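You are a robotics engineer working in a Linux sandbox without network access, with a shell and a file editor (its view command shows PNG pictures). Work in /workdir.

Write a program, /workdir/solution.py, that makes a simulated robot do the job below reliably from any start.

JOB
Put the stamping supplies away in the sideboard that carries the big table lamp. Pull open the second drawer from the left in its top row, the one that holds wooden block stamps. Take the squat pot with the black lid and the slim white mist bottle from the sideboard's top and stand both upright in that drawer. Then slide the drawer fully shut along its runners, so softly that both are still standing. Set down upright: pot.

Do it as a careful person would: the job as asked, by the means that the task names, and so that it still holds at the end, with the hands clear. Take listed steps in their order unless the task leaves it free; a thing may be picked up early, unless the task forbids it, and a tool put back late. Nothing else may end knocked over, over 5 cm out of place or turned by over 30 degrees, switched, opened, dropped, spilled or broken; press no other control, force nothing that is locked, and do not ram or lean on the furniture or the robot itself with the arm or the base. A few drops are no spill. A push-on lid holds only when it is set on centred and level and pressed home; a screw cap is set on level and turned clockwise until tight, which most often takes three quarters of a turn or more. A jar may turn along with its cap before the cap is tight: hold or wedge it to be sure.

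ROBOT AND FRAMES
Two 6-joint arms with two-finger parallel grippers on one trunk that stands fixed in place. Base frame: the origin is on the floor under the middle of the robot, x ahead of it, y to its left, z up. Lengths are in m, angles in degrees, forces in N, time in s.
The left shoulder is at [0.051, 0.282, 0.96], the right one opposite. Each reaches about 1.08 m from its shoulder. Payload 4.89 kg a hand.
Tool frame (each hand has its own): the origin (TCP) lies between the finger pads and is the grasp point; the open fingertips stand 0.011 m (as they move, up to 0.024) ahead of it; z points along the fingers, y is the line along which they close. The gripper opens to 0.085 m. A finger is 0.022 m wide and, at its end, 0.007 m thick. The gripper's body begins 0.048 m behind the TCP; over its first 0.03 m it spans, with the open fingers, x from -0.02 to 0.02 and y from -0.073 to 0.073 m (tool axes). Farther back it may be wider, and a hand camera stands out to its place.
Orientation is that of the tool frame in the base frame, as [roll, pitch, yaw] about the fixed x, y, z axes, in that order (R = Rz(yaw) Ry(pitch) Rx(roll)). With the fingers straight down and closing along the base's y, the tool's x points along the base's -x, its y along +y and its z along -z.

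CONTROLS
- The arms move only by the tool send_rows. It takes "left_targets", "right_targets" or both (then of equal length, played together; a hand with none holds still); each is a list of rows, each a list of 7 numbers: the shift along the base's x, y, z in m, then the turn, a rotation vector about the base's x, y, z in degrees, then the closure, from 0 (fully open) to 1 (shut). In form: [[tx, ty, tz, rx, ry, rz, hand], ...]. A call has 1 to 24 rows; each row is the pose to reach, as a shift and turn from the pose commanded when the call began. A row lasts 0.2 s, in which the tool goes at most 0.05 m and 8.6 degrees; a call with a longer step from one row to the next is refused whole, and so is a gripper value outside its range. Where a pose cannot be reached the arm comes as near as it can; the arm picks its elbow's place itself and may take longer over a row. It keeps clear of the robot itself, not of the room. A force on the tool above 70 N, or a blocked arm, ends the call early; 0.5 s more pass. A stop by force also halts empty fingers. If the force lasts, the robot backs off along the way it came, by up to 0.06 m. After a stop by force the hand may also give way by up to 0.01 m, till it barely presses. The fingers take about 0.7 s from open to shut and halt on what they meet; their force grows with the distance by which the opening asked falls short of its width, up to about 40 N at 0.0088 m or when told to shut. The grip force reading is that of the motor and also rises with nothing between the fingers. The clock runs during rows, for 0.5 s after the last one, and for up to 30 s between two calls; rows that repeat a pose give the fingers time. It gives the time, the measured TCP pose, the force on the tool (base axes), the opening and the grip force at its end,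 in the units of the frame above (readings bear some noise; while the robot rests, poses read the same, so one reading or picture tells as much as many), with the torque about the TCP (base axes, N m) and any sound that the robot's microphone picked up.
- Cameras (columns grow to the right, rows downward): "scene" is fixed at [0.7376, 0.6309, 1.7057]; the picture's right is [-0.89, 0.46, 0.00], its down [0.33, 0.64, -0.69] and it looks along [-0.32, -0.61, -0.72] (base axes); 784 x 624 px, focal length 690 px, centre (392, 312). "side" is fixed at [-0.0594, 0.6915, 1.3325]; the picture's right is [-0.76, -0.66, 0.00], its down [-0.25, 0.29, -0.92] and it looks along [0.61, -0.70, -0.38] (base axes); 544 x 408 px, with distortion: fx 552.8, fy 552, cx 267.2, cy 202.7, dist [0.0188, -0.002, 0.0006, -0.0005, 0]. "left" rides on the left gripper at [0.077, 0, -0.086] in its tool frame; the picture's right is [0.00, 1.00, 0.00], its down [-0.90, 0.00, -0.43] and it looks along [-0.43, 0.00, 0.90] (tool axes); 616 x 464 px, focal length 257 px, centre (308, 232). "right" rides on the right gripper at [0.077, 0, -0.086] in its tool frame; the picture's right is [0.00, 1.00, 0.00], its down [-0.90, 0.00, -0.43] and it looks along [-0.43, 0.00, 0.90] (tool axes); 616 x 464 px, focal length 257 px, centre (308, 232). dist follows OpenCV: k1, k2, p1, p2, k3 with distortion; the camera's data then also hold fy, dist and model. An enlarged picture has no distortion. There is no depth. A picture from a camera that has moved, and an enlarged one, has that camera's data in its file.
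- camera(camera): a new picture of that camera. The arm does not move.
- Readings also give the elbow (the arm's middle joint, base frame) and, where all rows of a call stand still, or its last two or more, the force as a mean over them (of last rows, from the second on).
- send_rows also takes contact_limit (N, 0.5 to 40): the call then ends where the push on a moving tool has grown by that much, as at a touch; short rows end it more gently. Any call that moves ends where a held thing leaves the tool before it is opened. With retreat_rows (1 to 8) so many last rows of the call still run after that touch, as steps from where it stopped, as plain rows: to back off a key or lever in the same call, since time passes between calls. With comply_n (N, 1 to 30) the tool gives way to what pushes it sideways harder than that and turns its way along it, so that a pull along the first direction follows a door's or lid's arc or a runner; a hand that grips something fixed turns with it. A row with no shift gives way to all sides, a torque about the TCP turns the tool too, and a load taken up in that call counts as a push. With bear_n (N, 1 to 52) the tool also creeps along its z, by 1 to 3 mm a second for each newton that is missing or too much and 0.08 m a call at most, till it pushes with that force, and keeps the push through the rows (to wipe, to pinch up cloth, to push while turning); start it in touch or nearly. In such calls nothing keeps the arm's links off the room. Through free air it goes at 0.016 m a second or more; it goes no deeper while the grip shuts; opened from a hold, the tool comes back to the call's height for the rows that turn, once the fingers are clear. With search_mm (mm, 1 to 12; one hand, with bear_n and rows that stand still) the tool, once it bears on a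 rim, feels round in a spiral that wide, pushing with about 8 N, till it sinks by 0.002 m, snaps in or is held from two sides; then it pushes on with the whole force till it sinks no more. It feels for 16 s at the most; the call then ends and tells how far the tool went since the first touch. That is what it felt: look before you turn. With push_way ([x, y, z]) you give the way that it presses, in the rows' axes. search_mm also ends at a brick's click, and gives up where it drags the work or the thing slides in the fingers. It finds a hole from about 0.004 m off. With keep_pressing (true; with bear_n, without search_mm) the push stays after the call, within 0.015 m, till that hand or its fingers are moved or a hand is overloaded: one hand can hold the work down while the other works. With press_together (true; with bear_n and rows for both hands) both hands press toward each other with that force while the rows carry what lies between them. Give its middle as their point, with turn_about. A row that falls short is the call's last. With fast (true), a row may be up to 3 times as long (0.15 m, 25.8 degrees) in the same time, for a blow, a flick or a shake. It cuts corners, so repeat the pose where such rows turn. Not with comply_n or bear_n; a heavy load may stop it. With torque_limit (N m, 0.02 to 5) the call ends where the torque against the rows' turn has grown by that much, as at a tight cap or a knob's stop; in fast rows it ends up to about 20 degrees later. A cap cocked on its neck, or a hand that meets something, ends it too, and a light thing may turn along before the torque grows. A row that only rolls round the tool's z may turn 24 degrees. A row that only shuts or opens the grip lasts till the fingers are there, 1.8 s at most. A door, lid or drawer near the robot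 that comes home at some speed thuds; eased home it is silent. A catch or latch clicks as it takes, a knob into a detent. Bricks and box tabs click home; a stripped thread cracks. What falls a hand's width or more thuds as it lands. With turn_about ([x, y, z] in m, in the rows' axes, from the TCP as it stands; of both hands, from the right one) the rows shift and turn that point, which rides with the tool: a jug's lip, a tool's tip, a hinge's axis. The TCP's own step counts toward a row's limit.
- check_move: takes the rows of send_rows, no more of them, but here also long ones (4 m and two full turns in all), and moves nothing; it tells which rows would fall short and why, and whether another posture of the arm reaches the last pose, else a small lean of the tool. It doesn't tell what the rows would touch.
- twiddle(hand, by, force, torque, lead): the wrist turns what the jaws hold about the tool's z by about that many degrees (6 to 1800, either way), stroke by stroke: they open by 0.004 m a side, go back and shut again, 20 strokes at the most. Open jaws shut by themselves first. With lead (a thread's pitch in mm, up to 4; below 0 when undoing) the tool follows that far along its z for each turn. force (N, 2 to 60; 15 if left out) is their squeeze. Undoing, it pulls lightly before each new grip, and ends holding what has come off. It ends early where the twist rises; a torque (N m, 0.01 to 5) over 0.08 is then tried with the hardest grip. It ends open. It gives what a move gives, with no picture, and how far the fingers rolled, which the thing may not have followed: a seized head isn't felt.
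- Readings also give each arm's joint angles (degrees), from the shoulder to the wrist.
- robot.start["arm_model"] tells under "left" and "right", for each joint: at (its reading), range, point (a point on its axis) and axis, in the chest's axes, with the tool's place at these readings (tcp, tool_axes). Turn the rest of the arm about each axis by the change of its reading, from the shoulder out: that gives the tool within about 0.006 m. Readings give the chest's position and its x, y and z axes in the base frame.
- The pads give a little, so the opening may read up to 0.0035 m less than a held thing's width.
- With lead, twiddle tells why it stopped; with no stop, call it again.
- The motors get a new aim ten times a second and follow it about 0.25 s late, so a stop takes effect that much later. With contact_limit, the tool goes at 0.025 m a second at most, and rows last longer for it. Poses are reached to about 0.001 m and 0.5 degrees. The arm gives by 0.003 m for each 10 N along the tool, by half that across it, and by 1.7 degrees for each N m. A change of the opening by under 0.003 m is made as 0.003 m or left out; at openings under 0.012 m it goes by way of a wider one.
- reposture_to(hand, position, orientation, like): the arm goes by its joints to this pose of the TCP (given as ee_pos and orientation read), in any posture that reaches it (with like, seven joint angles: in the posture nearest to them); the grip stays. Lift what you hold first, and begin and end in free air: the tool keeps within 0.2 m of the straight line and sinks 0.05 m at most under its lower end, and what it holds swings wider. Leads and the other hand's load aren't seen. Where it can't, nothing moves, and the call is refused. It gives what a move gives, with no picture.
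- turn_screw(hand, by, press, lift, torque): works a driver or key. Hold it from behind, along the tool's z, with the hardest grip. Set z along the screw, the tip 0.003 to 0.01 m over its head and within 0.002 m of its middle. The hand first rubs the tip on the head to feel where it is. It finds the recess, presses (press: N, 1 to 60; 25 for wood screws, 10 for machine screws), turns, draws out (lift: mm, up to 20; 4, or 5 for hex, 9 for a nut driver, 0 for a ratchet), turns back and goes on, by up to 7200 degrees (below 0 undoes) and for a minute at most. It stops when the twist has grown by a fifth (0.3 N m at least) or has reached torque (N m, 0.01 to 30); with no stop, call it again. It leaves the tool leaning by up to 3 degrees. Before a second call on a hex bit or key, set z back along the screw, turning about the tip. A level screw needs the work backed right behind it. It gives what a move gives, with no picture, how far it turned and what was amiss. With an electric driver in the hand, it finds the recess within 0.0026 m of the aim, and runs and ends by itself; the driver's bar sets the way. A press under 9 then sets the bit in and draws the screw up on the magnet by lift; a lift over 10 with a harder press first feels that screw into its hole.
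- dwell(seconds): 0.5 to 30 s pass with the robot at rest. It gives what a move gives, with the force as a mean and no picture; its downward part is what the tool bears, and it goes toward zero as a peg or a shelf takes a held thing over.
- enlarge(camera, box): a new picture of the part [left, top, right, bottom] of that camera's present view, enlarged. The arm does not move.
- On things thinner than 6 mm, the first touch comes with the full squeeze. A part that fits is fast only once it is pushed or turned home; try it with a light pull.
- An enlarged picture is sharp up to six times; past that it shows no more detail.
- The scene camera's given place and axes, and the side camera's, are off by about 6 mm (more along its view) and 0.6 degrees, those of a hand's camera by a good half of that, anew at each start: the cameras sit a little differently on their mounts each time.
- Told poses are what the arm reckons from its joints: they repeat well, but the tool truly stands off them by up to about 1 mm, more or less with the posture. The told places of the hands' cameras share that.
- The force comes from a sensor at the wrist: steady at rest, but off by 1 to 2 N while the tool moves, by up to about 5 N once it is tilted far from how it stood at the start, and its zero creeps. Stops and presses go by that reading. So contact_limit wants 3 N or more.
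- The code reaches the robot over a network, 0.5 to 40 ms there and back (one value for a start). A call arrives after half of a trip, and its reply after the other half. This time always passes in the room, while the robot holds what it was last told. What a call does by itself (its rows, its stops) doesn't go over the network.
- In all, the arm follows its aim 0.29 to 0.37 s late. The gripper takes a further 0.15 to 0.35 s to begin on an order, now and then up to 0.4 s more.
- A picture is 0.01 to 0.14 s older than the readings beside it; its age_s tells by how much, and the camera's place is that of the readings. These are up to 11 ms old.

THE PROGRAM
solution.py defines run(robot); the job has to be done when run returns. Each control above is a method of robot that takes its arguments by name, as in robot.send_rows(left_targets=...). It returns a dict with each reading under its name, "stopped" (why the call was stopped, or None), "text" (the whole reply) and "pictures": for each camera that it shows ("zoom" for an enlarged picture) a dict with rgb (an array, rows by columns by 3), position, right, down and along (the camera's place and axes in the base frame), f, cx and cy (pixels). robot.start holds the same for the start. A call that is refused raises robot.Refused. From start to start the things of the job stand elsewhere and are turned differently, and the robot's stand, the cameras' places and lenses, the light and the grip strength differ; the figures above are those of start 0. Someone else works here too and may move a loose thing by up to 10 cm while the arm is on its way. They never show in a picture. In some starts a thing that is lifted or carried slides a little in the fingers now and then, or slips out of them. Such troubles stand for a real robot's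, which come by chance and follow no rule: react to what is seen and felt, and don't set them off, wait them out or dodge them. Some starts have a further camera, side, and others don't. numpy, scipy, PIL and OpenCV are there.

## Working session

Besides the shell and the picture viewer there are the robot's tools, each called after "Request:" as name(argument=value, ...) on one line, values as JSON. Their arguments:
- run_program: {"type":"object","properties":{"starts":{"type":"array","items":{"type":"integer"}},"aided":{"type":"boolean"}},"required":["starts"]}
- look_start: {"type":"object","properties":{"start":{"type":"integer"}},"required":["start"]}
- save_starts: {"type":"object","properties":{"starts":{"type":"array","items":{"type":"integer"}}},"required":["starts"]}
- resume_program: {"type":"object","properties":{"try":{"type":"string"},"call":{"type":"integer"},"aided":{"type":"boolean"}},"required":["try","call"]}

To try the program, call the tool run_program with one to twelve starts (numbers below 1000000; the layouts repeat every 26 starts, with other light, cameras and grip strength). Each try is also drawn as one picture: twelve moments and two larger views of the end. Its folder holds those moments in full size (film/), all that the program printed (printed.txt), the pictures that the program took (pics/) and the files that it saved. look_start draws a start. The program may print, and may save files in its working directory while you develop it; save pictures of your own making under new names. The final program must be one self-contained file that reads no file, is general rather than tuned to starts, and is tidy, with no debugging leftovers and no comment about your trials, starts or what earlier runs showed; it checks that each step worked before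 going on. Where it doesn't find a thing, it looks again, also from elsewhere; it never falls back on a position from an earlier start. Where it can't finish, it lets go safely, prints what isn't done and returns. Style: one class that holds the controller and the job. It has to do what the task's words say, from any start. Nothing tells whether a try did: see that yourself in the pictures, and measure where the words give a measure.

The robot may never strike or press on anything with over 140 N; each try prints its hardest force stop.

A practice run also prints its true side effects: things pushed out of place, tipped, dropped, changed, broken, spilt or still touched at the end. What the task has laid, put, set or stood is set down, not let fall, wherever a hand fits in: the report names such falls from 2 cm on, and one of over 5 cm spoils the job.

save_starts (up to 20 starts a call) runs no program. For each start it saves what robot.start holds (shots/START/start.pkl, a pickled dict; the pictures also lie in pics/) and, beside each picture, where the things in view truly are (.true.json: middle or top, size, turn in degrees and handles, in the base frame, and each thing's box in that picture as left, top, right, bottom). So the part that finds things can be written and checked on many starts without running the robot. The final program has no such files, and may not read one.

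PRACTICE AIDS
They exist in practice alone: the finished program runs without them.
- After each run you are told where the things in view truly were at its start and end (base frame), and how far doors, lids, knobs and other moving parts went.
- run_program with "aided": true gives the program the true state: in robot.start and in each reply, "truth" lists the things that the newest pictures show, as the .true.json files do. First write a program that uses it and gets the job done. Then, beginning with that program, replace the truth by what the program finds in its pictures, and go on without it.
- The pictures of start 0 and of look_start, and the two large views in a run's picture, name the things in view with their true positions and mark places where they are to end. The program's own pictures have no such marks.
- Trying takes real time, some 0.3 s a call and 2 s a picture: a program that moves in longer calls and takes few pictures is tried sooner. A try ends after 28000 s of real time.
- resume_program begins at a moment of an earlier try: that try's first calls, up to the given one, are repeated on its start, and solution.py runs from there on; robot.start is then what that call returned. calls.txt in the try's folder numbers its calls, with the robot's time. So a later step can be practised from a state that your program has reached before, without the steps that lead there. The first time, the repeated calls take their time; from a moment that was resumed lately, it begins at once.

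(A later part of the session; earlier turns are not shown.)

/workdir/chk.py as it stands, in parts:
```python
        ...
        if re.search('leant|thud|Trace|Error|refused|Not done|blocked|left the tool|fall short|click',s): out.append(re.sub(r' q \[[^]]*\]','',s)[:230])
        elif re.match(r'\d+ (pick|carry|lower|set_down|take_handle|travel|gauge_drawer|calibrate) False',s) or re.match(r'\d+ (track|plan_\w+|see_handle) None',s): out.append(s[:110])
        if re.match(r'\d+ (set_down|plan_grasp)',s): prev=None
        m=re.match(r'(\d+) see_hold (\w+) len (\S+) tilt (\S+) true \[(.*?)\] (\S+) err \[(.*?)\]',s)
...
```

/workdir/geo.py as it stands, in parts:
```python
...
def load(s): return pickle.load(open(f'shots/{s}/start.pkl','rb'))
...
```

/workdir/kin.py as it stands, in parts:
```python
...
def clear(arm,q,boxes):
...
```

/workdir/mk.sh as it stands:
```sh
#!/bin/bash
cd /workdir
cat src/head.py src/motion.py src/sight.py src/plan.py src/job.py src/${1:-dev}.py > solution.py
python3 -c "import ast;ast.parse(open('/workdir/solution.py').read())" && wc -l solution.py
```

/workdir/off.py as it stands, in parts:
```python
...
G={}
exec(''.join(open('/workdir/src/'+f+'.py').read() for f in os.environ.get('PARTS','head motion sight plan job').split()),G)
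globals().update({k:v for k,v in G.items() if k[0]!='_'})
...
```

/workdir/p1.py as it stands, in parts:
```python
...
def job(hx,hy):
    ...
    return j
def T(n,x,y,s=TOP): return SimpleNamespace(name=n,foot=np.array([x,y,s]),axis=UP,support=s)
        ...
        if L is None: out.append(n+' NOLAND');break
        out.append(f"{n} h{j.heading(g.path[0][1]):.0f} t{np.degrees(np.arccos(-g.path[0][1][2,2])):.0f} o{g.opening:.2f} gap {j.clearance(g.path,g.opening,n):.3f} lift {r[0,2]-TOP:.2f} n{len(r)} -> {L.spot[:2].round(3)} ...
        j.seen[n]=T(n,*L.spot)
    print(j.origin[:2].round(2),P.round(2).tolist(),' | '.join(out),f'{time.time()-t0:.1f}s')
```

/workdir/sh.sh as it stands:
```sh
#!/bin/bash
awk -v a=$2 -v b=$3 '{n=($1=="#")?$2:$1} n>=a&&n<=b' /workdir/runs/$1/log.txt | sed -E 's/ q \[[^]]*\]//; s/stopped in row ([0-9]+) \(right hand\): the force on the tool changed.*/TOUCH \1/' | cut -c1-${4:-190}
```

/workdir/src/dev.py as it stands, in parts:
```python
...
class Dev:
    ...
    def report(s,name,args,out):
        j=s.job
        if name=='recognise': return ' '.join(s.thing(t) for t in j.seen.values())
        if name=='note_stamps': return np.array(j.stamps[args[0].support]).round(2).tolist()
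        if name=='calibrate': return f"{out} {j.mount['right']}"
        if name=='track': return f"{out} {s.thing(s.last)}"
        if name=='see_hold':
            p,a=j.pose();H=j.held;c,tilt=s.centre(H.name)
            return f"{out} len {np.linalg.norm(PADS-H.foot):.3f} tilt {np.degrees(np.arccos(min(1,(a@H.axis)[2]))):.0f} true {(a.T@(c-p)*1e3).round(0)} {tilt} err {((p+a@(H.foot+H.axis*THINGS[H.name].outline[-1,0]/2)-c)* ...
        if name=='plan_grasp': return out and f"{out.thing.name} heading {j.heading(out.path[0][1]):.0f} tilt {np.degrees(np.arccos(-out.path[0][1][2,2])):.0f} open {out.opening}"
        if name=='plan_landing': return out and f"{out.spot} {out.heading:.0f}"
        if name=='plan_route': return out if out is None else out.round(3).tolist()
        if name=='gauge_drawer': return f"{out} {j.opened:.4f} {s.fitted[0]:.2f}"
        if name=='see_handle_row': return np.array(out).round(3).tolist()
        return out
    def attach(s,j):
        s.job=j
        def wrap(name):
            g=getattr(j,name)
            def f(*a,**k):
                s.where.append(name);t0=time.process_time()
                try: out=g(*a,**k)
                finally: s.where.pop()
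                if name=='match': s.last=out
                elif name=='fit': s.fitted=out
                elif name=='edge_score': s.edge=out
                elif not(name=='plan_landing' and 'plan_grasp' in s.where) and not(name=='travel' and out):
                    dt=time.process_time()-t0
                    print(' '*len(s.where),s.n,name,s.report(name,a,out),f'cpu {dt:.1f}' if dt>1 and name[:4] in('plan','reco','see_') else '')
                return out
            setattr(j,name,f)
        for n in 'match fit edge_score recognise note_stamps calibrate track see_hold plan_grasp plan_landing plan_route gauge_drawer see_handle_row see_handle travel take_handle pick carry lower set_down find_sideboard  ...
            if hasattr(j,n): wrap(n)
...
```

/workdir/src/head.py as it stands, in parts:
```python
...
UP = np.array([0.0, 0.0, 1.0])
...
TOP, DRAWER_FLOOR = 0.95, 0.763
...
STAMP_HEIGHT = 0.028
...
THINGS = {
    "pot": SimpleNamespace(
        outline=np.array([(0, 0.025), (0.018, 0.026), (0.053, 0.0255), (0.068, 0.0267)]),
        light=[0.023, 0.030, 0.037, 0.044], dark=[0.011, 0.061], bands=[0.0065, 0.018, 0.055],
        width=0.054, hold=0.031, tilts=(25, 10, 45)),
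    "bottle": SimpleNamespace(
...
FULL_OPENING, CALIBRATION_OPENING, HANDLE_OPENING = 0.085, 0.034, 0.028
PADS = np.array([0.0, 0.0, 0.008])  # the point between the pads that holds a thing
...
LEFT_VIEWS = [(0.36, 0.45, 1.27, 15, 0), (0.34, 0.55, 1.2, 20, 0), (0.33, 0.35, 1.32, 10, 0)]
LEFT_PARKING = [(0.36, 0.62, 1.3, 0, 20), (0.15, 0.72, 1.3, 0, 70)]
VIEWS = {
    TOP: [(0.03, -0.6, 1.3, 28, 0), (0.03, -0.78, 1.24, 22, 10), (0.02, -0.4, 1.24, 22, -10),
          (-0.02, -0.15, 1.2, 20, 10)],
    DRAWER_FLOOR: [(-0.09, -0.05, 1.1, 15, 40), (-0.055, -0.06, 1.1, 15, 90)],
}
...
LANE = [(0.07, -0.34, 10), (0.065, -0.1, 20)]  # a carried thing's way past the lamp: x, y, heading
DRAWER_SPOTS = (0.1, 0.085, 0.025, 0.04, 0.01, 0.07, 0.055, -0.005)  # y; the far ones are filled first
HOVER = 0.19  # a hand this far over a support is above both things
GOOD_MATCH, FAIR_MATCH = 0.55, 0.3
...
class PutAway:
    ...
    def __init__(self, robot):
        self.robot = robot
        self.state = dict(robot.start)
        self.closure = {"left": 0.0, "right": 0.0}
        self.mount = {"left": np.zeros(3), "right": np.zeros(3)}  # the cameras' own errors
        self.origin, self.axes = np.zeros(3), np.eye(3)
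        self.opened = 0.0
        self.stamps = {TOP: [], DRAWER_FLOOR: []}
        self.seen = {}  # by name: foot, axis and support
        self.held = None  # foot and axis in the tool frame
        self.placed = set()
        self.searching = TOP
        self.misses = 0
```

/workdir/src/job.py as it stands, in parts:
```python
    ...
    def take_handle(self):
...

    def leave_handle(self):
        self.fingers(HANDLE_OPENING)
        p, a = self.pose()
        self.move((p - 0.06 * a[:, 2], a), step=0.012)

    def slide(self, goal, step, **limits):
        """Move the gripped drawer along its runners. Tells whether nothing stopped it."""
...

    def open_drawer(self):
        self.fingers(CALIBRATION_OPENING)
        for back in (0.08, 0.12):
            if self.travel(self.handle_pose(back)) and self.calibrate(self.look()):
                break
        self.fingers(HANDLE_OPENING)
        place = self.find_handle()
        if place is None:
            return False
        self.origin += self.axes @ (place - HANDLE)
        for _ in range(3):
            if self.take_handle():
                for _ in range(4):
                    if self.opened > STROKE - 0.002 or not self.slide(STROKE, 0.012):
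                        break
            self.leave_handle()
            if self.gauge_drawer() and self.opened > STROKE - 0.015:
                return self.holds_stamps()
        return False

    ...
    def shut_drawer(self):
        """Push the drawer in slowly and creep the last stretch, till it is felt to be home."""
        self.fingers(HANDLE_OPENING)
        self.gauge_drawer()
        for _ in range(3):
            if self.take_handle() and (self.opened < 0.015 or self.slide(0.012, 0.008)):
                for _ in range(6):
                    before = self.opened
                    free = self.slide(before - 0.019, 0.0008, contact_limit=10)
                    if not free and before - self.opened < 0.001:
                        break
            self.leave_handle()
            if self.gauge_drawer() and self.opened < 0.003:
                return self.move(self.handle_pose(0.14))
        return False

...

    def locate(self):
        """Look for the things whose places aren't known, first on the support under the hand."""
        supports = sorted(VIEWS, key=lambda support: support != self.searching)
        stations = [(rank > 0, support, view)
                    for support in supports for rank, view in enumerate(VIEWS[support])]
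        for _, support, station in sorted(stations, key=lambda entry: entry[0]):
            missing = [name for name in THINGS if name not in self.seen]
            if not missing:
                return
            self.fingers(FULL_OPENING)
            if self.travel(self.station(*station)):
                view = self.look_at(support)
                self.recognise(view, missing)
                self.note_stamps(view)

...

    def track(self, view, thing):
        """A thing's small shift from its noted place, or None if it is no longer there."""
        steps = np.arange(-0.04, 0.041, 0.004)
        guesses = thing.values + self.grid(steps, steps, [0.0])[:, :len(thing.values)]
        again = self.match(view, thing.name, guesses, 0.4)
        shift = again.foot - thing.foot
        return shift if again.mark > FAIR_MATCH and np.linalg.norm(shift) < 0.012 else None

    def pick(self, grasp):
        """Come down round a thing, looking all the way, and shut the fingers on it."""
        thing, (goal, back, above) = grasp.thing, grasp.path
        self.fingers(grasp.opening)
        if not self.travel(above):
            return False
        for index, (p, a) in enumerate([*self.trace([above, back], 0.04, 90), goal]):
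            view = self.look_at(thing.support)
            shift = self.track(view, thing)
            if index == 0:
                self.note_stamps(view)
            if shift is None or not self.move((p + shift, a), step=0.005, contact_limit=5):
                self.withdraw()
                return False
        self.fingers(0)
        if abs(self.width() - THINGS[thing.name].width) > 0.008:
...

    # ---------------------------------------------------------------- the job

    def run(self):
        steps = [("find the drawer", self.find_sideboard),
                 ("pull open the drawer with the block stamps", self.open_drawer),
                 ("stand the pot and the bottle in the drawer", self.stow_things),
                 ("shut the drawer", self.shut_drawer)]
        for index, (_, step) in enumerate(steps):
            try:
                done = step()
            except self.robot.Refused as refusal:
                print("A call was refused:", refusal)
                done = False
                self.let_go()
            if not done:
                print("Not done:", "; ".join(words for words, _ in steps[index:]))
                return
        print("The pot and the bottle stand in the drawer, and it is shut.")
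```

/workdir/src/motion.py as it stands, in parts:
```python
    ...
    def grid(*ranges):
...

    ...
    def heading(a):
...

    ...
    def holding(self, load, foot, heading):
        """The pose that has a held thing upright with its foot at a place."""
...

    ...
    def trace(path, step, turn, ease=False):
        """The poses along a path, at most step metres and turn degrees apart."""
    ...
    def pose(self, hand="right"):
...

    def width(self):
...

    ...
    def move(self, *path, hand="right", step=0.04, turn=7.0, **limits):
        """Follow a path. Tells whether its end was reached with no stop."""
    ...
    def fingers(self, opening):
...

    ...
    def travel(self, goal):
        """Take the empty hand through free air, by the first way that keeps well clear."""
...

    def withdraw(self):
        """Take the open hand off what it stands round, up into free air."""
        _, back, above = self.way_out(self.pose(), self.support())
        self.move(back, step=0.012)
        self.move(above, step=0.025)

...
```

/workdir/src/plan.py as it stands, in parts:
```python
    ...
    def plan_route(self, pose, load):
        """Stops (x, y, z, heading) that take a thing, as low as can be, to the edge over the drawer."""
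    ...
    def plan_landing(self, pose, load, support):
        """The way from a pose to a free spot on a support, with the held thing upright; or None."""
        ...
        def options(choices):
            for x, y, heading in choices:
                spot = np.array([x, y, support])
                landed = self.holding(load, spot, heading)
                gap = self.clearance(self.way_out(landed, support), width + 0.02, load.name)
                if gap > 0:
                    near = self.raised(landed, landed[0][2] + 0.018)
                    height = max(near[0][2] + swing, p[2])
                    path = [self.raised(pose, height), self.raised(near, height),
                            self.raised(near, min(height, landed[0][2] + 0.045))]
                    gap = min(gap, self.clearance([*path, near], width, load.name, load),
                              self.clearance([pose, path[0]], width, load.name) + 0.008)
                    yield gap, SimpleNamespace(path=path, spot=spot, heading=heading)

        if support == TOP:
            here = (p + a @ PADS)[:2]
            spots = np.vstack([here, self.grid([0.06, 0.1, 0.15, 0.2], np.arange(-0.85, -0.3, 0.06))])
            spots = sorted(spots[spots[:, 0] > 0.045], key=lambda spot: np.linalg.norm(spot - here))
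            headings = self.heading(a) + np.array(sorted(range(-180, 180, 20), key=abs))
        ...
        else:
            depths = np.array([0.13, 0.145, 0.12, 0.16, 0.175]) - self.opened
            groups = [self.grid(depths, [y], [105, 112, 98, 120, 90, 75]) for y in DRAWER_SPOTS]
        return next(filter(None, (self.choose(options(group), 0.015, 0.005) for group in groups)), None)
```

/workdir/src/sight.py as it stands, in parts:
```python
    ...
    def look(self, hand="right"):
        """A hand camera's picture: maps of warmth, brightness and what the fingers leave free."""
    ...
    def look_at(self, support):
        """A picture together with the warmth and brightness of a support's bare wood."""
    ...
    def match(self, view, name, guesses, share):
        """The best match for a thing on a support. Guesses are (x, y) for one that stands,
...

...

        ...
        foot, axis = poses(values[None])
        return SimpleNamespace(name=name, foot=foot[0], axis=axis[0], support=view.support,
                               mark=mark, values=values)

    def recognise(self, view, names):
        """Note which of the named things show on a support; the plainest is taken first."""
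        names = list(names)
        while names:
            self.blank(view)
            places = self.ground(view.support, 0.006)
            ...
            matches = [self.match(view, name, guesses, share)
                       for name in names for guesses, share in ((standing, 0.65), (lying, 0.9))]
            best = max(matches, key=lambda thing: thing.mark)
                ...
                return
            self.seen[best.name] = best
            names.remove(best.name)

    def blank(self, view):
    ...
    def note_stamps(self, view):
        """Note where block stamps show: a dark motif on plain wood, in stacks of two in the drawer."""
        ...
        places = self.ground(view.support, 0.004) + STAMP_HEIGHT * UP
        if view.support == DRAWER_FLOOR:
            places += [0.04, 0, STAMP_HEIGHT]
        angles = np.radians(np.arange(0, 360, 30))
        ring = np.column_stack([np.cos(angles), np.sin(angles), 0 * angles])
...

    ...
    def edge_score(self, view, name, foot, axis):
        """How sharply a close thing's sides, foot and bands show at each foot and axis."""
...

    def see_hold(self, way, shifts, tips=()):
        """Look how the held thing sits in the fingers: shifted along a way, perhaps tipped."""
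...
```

```bash
cd /workdir && ./sh.sh 010_start10 0 22 230; grep -m12 "^# " runs/010_start10/log.txt | grep -o "^# [0-9]* t [0-9.]* [lr]\|q \[.*\]" | paste - - | head -12
```

```text
# 1 t 2.2 l 7 [0.3598 0.4498 1.2693] F [0.4, 0.0, 0.0] w 0.0853 
  2 see_handle_row [[0.551, 0.69, 0.86], [0.551, 0.328, 0.86], [0.553, -0.037, 0.86]] 
# 3 t 6.5 l 17 [0.1502 0.7203 1.3011] F [0.5, -0.3, -0.3] w 0.0853 
 3 find_sideboard True 
# 4 t 8.1 r 1 [-0.0865 -0.4232  1.2113] F [0.2, 0.1, 0.1] w 0.034 
# 6 t 11.8 r 15 [-0.0489 -0.0511  0.908 ] F [0.0, 0.6, 0.5] w 0.034 
  7 calibrate True [-0.0051  0.0013  0.0018] 
# 8 t 13.2 r 1 [-0.0489 -0.0512  0.9079] F [-0.1, 0.6, 0.4] w 0.028 
# 10 t 14.6 r 3 [-0.0354 -0.0391  0.8964] F [0.0, 1.1, -0.7] w 0.028 
  11 see_handle [0.0067 0.0031 0.86  ] 
# 12 t 17.9 r 13 [-0.0034 -0.0031  0.863 ] F [-0.6, 0.6, 0.3] w 0.028 
# 13 t 19.2 r 1 [-0.0032 -0.0032  0.8632] F [0.6, 0.7, 1.7] w 0.0115 
  13 take_handle True 
# 14 t 24.4 r 22 [-0.2384 -0.0031  0.8635] F [13.0, 2.1, 2.2] w 0.012 
# 15 t 25.6 r 3 [-0.2434 -0.0032  0.8634] F [13.2, 0.2, 1.4] w 0.0115 
# 16 t 27.8 r 1 [-0.2435 -0.0032  0.8634] F [0.6, 1.2, 0.3] w 0.0285 
# 17 t 29.9 r 7 [-0.2822 -0.0393  0.897 ] F [0.1, 0.8, 0.3] w 0.0285 
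# 19 t 31.2 r 3 [-0.2768 -0.0386  0.8962] F [0.1, 0.5, 0.2] w 0.0285 
   20 see_handle [-0.2408  0.      0.86  ] 
  20 gauge_drawer True 0.2408 0.82 
# 21 check right hand would fall short: row 1, 2 (row 1: the arm would meet the other arm; short by 0.045 m and 0.0 degrees; another posture of the arm reaches the last pose)
# 22 check right hand would fall short: row 1, 2 (row 1: the arm would meet the other arm; short by 0.045 m and 0.0 degrees; another posture of the arm reaches the last pose)
# 1 t 2.2 l	q [-41, -35, 0, 98, 74, 80, -40]
# 3 t 6.5 l	q [-98, -21, 0, 83, 60, 90, -28]
# 4 t 8.1 r	q [23, 2, 0, 77, 79, 90, 23]
# 6 t 11.8 r	q [48, 45, 0, 93, 194, 91, 122]
# 8 t 13.2 r	q [48, 45, 0, 93, 195, 91, 122]
# 10 t 14.6 r	q [48, 48, 0, 90, 194, 91, 122]
# 12 t 17.9 r	q [48, 56, 0, 78, 190, 91, 121]
# 13 t 19.2 r	q [48, 56, 0, 78, 190, 91, 121]
# 14 t 24.4 r	q [66, 48, 0, 96, 199, 105, 132]
# 15 t 25.6 r	q [66, 48, 0, 97, 199, 106, 132]
# 16 t 27.8 r	q [66, 48, 0, 97, 199, 106, 132]
# 17 t 29.9 r	q [68, 41, 0, 105, 199, 107, 133]
```

```bash
cd /workdir && ls runs/010_start10 runs/010_start10/film; ls runs/*.png 2>/dev/null | head -3
```

```text
runs/010_start10:
calls.txt
film
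film.png
log.pkl
log.txt
pics
printed.txt
solution.py

runs/010_start10/film:
00_0s.png
01_18s.png
02_30s.png
03_48s.png
04_60s.png
05_78s.png
06_91s.png
07_108s.png
08_120s.png
09_145s.png
10_164s.png
11_186s.png
```

View /workdir/runs/010_start10/film.png

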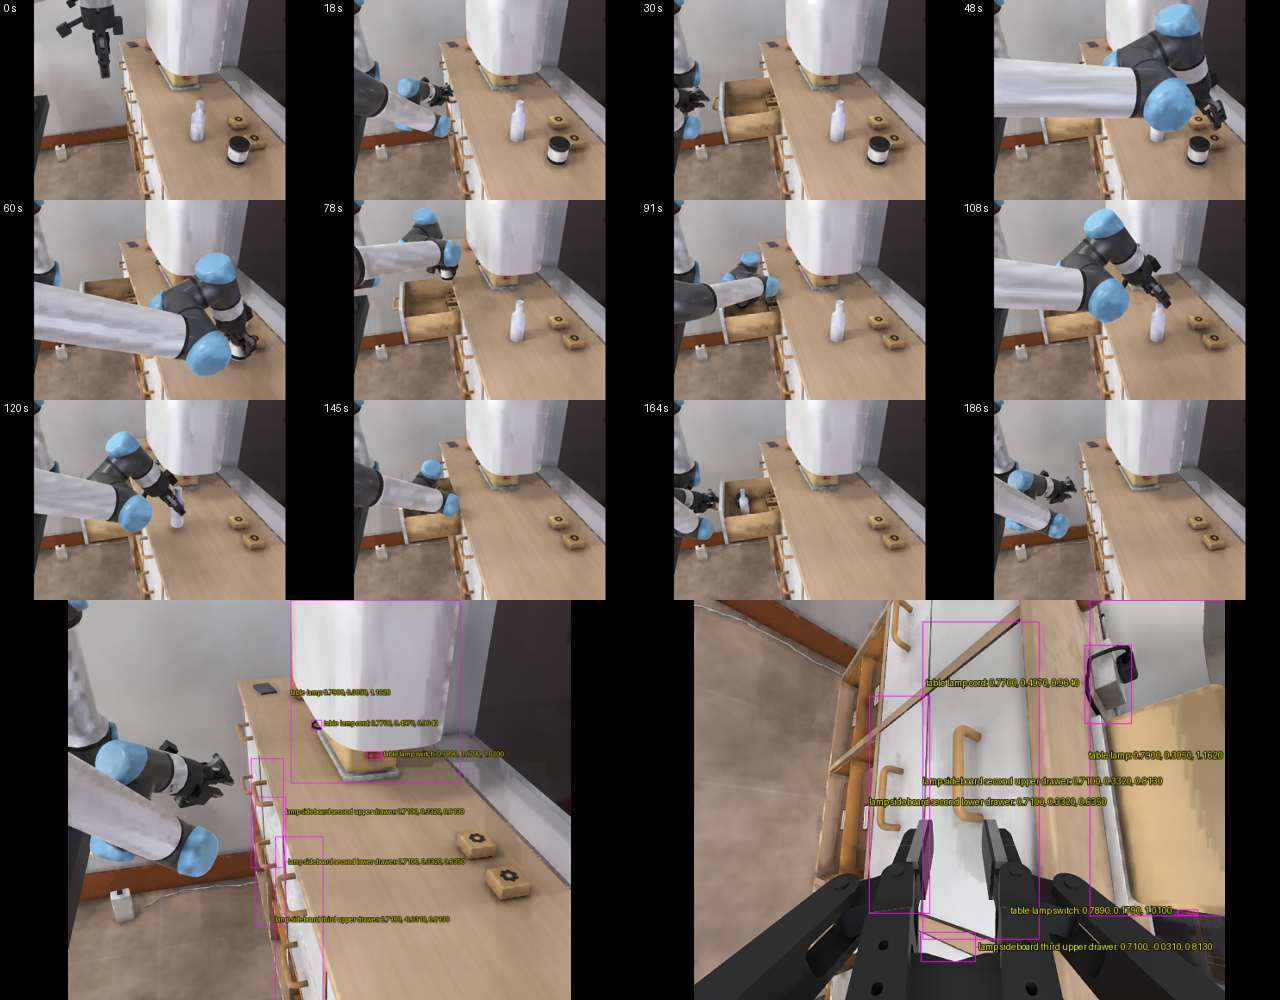

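```bash
cd /workdir && cp -r src src_011 && python3 - <<'EOF'
import re
def sub(f,a,b):
    s=open(f).read();assert s.count(a)==1,(f,a,s.count(a));open(f,'w').write(s.replace(a,b))
H,M,S,P,J=[f'src/{n}.py' for n in 'head motion sight plan job'.split()]
sub(H,"LEFT_PARKING = [(0.36, 0.62, 1.3, 0, 20), (0.15, 0.72, 1.3, 0, 70)]","LEFT_PARKING = [(0.36, 0.62, 1.3, 0, 20), (0.17, 0.75, 1.3, 0, 70), (-0.03, 0.75, 1.3, 0, 100)]")
sub(H,"DRAWER_SPOTS = (0.1, 0.085, 0.025, 0.04, 0.01, 0.07, 0.055, -0.005)  # y; the far ones are filled first\n",
 "FAR_SPOTS, NEAR_SPOTS = (0.1, 0.085, 0.07), (0.025, 0.04, 0.01, 0.055, -0.005)  # y in the drawer\n")
sub(H,"        self.searching = TOP\n","")
# sight
sub(S,'''        return SimpleNamespace(name=name, foot=foot[0], axis=axis[0], support=view.support,
                               mark=mark, values=values)''','''        return SimpleNamespace(name=name, foot=foot[0], axis=axis[0], support=view.support,
                               mark=mark, values=values)''')
sub(S,'''    def recognise(self, view, names):
        """Note which of the named things show on a support; the plainest is taken first."""
        names = list(names)
        while names:
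''','''    def missing(self):
        return [name for name in THINGS if name not in self.seen]

    def recognise(self, view):
        """Note which of the missing things show on a support; the plainest is taken first."""
        while self.missing():
''')
sub(S,'''                       for name in names for guesses, share in ((standing, 0.65), (lying, 0.9))]''','''                       for name in self.missing()
                       for guesses, share in ((standing, 0.65), (lying, 0.9))]''')
sub(S,'''            self.seen[best.name] = best
            names.remove(best.name)
''','''            self.seen[best.name] = best
''')
sub(S,'''        if view.support == DRAWER_FLOOR:
            places += [0.04, 0, STAMP_HEIGHT]
''','''        places += [0.028, 0, 0] if view.support == TOP else [0.04, 0, STAMP_HEIGHT]
''')
s=open(S).read();i=s.index('    def see_hold(')
open(S,'w').write(s[:i]+'''    def track(self, view, thing):
        """A thing's small shift from its noted place, or None if it is no longer there."""
        steps = np.arange(-0.04, 0.041, 0.004)
        guesses = thing.values + self.grid(steps, steps, [0.0])[:, :len(thing.values)]
        again = self.match(view, thing.name, guesses, 0.4)
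        steps = np.arange(-0.012, 0.0121, 0.001)
        feet = again.foot + self.grid(steps, steps, [0.0])
        marks = self.edge_score(view, thing.name, feet, np.tile(again.axis, (len(feet), 1)))
        shift = feet[marks.argsort()[-4:]].mean(axis=0) - thing.foot
        return shift if again.mark > FAIR_MATCH and np.linalg.norm(shift) < 0.012 else None

    def see_hold(self):
        """Look how far the held thing has slid down; one that hangs by its neck may have tipped too."""
        view, (p, a), held = self.look(), self.pose(), self.held
        tips = range(-36, 37, 3) if self.width() < THINGS[held.name].width - 0.005 else [0]
        slides, tips = self.grid(np.arange(-0.006, 0.07, 0.001), tips).T
        turns = Rotation.from_rotvec(np.outer(tips, [0, 1, 0]), degrees=True)
        foot = PADS + turns.apply(held.foot - PADS - np.outer(slides, a.T @ UP))
        axis = turns.apply(held.axis)
        marks = self.edge_score(view, held.name, p + foot @ a.T, axis @ a.T) * np.where(tips, 0.85, 1)
        if marks.max() > FAIR_MATCH:
            held.foot, held.axis = foot[marks.argmax()], axis[marks.argmax()]
''')
# plan
sub(P,"min(height, landed[0][2] + 0.045))]","min(height, landed[0][2] + 0.075))]")
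sub(P,'''            groups = [self.grid(depths, [y], [105, 112, 98, 120, 90, 75]) for y in DRAWER_SPOTS]
''','''            spots = FAR_SPOTS + (NEAR_SPOTS if self.things_on(DRAWER_FLOOR) else ())
            groups = [self.grid(depths, [y], [105, 112, 98, 120, 90, 75]) for y in spots]
''')
# job
sub(J,'''            if self.take_handle() and (self.opened < 0.015 or self.slide(0.012, 0.008)):
                for _ in range(6):
                    before = self.opened
                    free = self.slide(before - 0.019, 0.0008, contact_limit=10)
''','''            if self.take_handle() and (self.opened < 0.01 or self.slide(0.008, 0.008)):
                for _ in range(6):
                    before = self.opened
                    free = self.slide(before - 0.0095, 0.0004, contact_limit=10)
''')
s=open(J).read();i=s.index('    def locate(');k=s.index('    # ---------------------------------------------------------------- the job')
open(J,'w').write(s[:i]+'''    def things_on(self, support):
        return [thing for thing in self.seen.values() if thing.support == support]

    def forget(self, support):
        """Things on a support may have moved: they are to be looked for again."""
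        for thing in self.things_on(support):
            del self.seen[thing.name]

    def survey(self):
        """Look over the top afresh, for the things and for the stamps that lie among them."""
        self.forget(TOP)
        self.stamps[TOP] = []
        self.fingers(FULL_OPENING)
        for station in VIEWS[TOP][:2]:
            if self.travel(self.station(*station)):
                view = self.look_at(TOP)
                self.recognise(view)
                self.note_stamps(view)

    def locate(self):
        """Look for the missing things from more and more places, beginning near the hand."""
        near = self.support()
        if near == TOP and self.missing():
            self.recognise(self.look_at(TOP))
        stations = [(rank > 0, support != near, rank, support)
                    for support, views in VIEWS.items() for rank in range(len(views))]
        for *_, rank, support in sorted(stations):
            if self.missing():
                self.fingers(FULL_OPENING)
                if self.travel(self.station(*VIEWS[support][rank])):
                    self.recognise(self.look_at(support))

    def pick(self, grasp):
        """Come down round a thing, looking all the way, and shut the fingers on it."""
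        thing, (goal, back, above) = grasp.thing, grasp.path
        self.fingers(grasp.opening)
        if not self.travel(above):
            return False
        for p, a in [*self.trace([above, back], 0.04, 90), goal]:
            shift = self.track(self.look_at(thing.support), thing)
            if shift is None or not self.move((p + shift, a), step=0.005, contact_limit=5):
                self.withdraw()
                return False
        self.fingers(0)
        if abs(self.width() - THINGS[thing.name].width) > 0.008:
            self.fingers(grasp.opening)
            self.withdraw()
            return False
        self.held = grasp.load
        del self.seen[thing.name]
        self.placed.discard(thing.name)
        return True

    def holds(self):
        return self.held is not None and self.width() > 0.016

    def check_hold(self):
        """Look how the held thing sits. False if it has left the fingers."""
        if self.holds():
            self.see_hold()
        return self.holds()

    def height(self, support):
        """How high the held thing's foot is over a support."""
        p, a = self.pose()
        return (p + a @ self.held.foot)[2] - support

    def carry(self):
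        """Take the held thing over the top in short legs. False once it has shifted in the fingers."""
        stops = self.plan_route(self.pose(), self.held)
        if stops is None:
            return False
        foot, axis = self.held.foot, self.held.axis
        path = [self.holding(self.held, stop[:3], stop[3]) for stop in stops]
        for leg in self.trace([self.pose(), *path], 0.12, 45):
            if not (self.move(leg, step=0.016, turn=5) and self.check_hold()):
                return False
            if np.linalg.norm(self.held.foot - foot) > 0.012 or self.held.axis @ axis < 0.99:
                return False
        return True

    def bring(self, support):
        """Take the held thing, upright, to just over a free spot of a support."""
        for _ in range(3):
            axis = self.held.axis
            path = self.plan_landing(self.pose(), self.held, support) if self.holds() else None
            if path is None or not (self.move(*path, step=0.025) and self.check_hold()):
                return False
            if self.held.axis @ axis > 0.99:
                return True
        return False

    def let_go(self):
        """Lower what is held till it is felt to stand, open the fingers and take the hand away.
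        Tells whether it was set down so."""
        support, stands = self.support(), False
        for limit in (4, 6, 8):
            if self.holds() and not stands:
                p, a = self.pose()
                self.move((p - (self.height(support) + 0.02) * UP, a), step=0.004, contact_limit=limit)
                stands = self.holds() and bool(self.state["stopped"]) and self.height(support) < 0.006
        if self.holds():
            self.fingers(THINGS[self.held.name].width + 0.02)
        self.held = None
        self.withdraw()
        self.forget(support)
        return stands

    def deliver(self, thing):
        """Stand the held thing in the drawer. One that lay on the top, or that shifts on the
        way, is first stood on the top, to be taken anew."""
        upright = thing.axis[2] > 0.9
        if thing.support == DRAWER_FLOOR or (upright and self.carry()):
            if self.bring(DRAWER_FLOOR):
                self.placed |= {thing.name} if self.let_go() else set()
                return
            if self.holds():
                self.placed.clear()
        if not (upright and self.support() == TOP and self.height(TOP) < 0.025):
            self.bring(TOP)
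        self.let_go()

    def effort(self, grasp):
        """How high a thing has to be carried."""
        if grasp.thing.support != TOP or grasp.thing.axis[2] < 0.9:
            return TOP
        stops = self.plan_route(grasp.path[0], grasp.load)
        return np.inf if stops is None else stops[0, 2]

    def stow_things(self):
        self.survey()
        for _ in range(12):
            self.locate()
            stowed = [thing.name for thing in self.things_on(DRAWER_FLOOR)
                      if thing.name in self.placed and thing.axis[2] > 0.9]
            if len(stowed) == len(THINGS):
                return True
            waiting = [self.seen[name] for name in THINGS if name in self.seen and name not in stowed]
            grasp = min(filter(None, map(self.plan_grasp, waiting)), key=self.effort, default=None)
            if grasp is None:
                self.survey()
            elif self.pick(grasp):
                self.deliver(grasp.thing)
            else:
                self.misses += 1
                self.forget(grasp.thing.support)
        return False

'''+s[k:])
sub(P,"yield gap, SimpleNamespace(path=path, spot=spot, heading=heading)","yield gap, path")
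D='src/dev.py'
sub(D,'''return out and f"{out.spot} {out.heading:.0f}"''','''return out and f"{(out[-1][0]+out[-1][1]@args[1].foot).round(3)} {j.heading(out[-1][1]):.0f}"''')
sub(D,"pick carry lower set_down","pick carry bring let_go deliver survey")
sub('chk.py',"(pick|carry|lower|set_down|","(pick|carry|bring|let_go|")
sub('chk.py',r"\d+ (set_down|plan_grasp)",r"\d+ (let_go|plan_grasp)")
EOF
./mk.sh
```

```text
1015 solution.py
```

```bash
cd /workdir && python3 - <<'EOF'
def sub(f,a,b):
    s=open(f).read();assert s.count(a)==1,(f,a,s.count(a));open(f,'w').write(s.replace(a,b))
J='src/job.py'
sub(J,'''                self.placed |= {thing.name} if self.let_go() else set()
''','''                if self.let_go():
                    self.placed.add(thing.name)
''')
sub(J,'''                stands = self.holds() and bool(self.state["stopped"]) and self.height(support) < 0.006
''','''                stands = self.state["stopped"] and self.check_hold() and self.height(support) < 0.007
''')
sub(J,'''    def leave_handle(self):
        self.fingers(HANDLE_OPENING)
        p, a = self.pose()
        self.move((p - 0.06 * a[:, 2], a), step=0.012)

''','')
s=open(J).read();open(J,'w').write(s.replace('self.leave_handle()','self.back_off(HANDLE_OPENING)'))
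sub(J,'''                done = False
                self.let_go()
''','''                done = False
                if self.held:
                    self.let_go()
                else:
                    self.back_off(self.width() + 0.016)
''')
sub('src/motion.py','''    def withdraw(self):
''','''    def back_off(self, opening):
        """Open the fingers and draw the hand straight back."""
        self.fingers(opening)
        p, a = self.pose()
        self.move((p - 0.06 * a[:, 2], a), step=0.012)

    def withdraw(self):
''')
sub('chk.py',"(pick|carry|bring|let_go|take_handle|travel|gauge_drawer|calibrate) False","(pick|carry|bring|let_go|take_handle|travel|gauge_drawer|calibrate) (False|None)")
sub('p1.py','''{L.spot[:2].round(3)} {L.heading:.0f}")''','''{(L[-1][0]+L[-1][1]@g.load.foot)[:2].round(3)} {j.heading(L[-1][1]):.0f}")''')
sub('p1.py',"T(n,*L.spot)","T(n,*(L[-1][0]+L[-1][1]@g.load.foot)[:2],DRAWER_FLOOR)")
EOF
./mk.sh; python3 p1.py 1 12
```

```text
1020 solution.py
[0.56 0.33] [[0.1, -0.39], [0.15, -0.65]] pot h15 t25 o0.09 gap 0.024 lift 0.02 n3 -> [-0.12  0.1 ] 120 | bottle h15 t36 o0.09 gap 0.056 lift 0.02 n3 -> [-0.11   0.025] 105 1.1s
[0.56 0.31] [[0.19, -0.59], [0.06, -0.49]] pot h15 t25 o0.09 gap 0.024 lift 0.02 n4 -> [-0.11  0.1 ] 105 | bottle h15 t36 o0.09 gap 0.056 lift 0.02 n3 -> [-0.11   0.025] 105 0.6s
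[0.61 0.26] [[0.31, -0.72], [0.2, -0.8]] pot h-0 t25 o0.09 gap 0.024 lift 0.02 n3 -> [-0.11  0.1 ] 105 | bottle h15 t36 o0.09 gap 0.035 lift 0.02 n3 -> [-0.11   0.025] 105 0.2s
[0.56 0.27] [[0.12, -0.74], [0.3, -0.73]] pot h15 t25 o0.09 gap 0.024 lift 0.02 n3 -> [-0.11  0.1 ] 105 | bottle h15 t36 o0.09 gap 0.056 lift 0.02 n3 -> [-0.11   0.025] 105 0.2s
[0.56 0.33] [[0.37, -0.5], [0.23, -0.73]] pot h15 t25 o0.09 gap 0.024 lift 0.02 n3 -> [-0.12  0.1 ] 120 | bottle h15 t36 o0.09 gap 0.056 lift 0.02 n3 -> [-0.11   0.025] 105 0.3s
[0.56 0.25] [[0.37, -0.61], [0.09, -0.55]] pot h15 t25 o0.09 gap 0.024 lift 0.02 n4 -> [-0.11  0.1 ] 105 | bottle h15 t36 o0.09 gap 0.056 lift 0.02 n3 -> [-0.11   0.025] 105 0.2s
[0.56 0.29] [[0.35, -0.85], [0.22, -0.64]] pot h-45 t25 o0.07 gap 0.013 lift 0.02 n4 -> [-0.11  0.1 ] 105 | bottle h15 t36 o0.09 gap 0.056 lift 0.02 n3 -> [-0.11   0.025] 105 0.8s
[0.61 0.24] [[0.26, -0.44], [0.25, -0.74]] pot h15 t25 o0.09 gap 0.024 lift 0.02 n3 -> [-0.11  0.1 ] 105 | bottle h15 t36 o0.09 gap 0.056 lift 0.02 n3 -> [-0.11   0.025] 105 0.2s
[0.56 0.28] [[0.22, -0.49], [0.1, -0.45]] bottle h15 t36 o0.09 gap 0.056 lift 0.02 n3 -> [-0.11  0.1 ] 120 | pot h15 t25 o0.09 gap 0.024 lift 0.02 n3 -> [-0.11   0.025] 105 1.0s
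[0.61 0.3 ] [[0.08, -0.43], [0.33, -0.42]] pot h15 t25 o0.09 gap 0.024 lift 0.02 n3 -> [-0.11  0.1 ] 105 | bottle h15 t36 o0.09 gap 0.056 lift 0.02 n3 -> [-0.11   0.025] 105 0.2s
[0.51 0.26] [[0.05, -0.54], [0.29, -0.44]] pot h15 t25 o0.09 gap 0.024 lift 0.02 n3 -> [-0.12  0.1 ] 120 | bottle h15 t36 o0.09 gap 0.056 lift 0.02 n3 -> [-0.11   0.025] 105 0.3s
[0.56 0.26] [[0.12, -0.54], [0.32, -0.38]] pot h15 t25 o0.09 gap 0.024 lift 0.02 n3 -> [-0.11  0.1 ] 105 | bottle h15 t36 o0.09 gap 0.030 lift 0.02 n3 -> [-0.11   0.025] 105 0.2s
```

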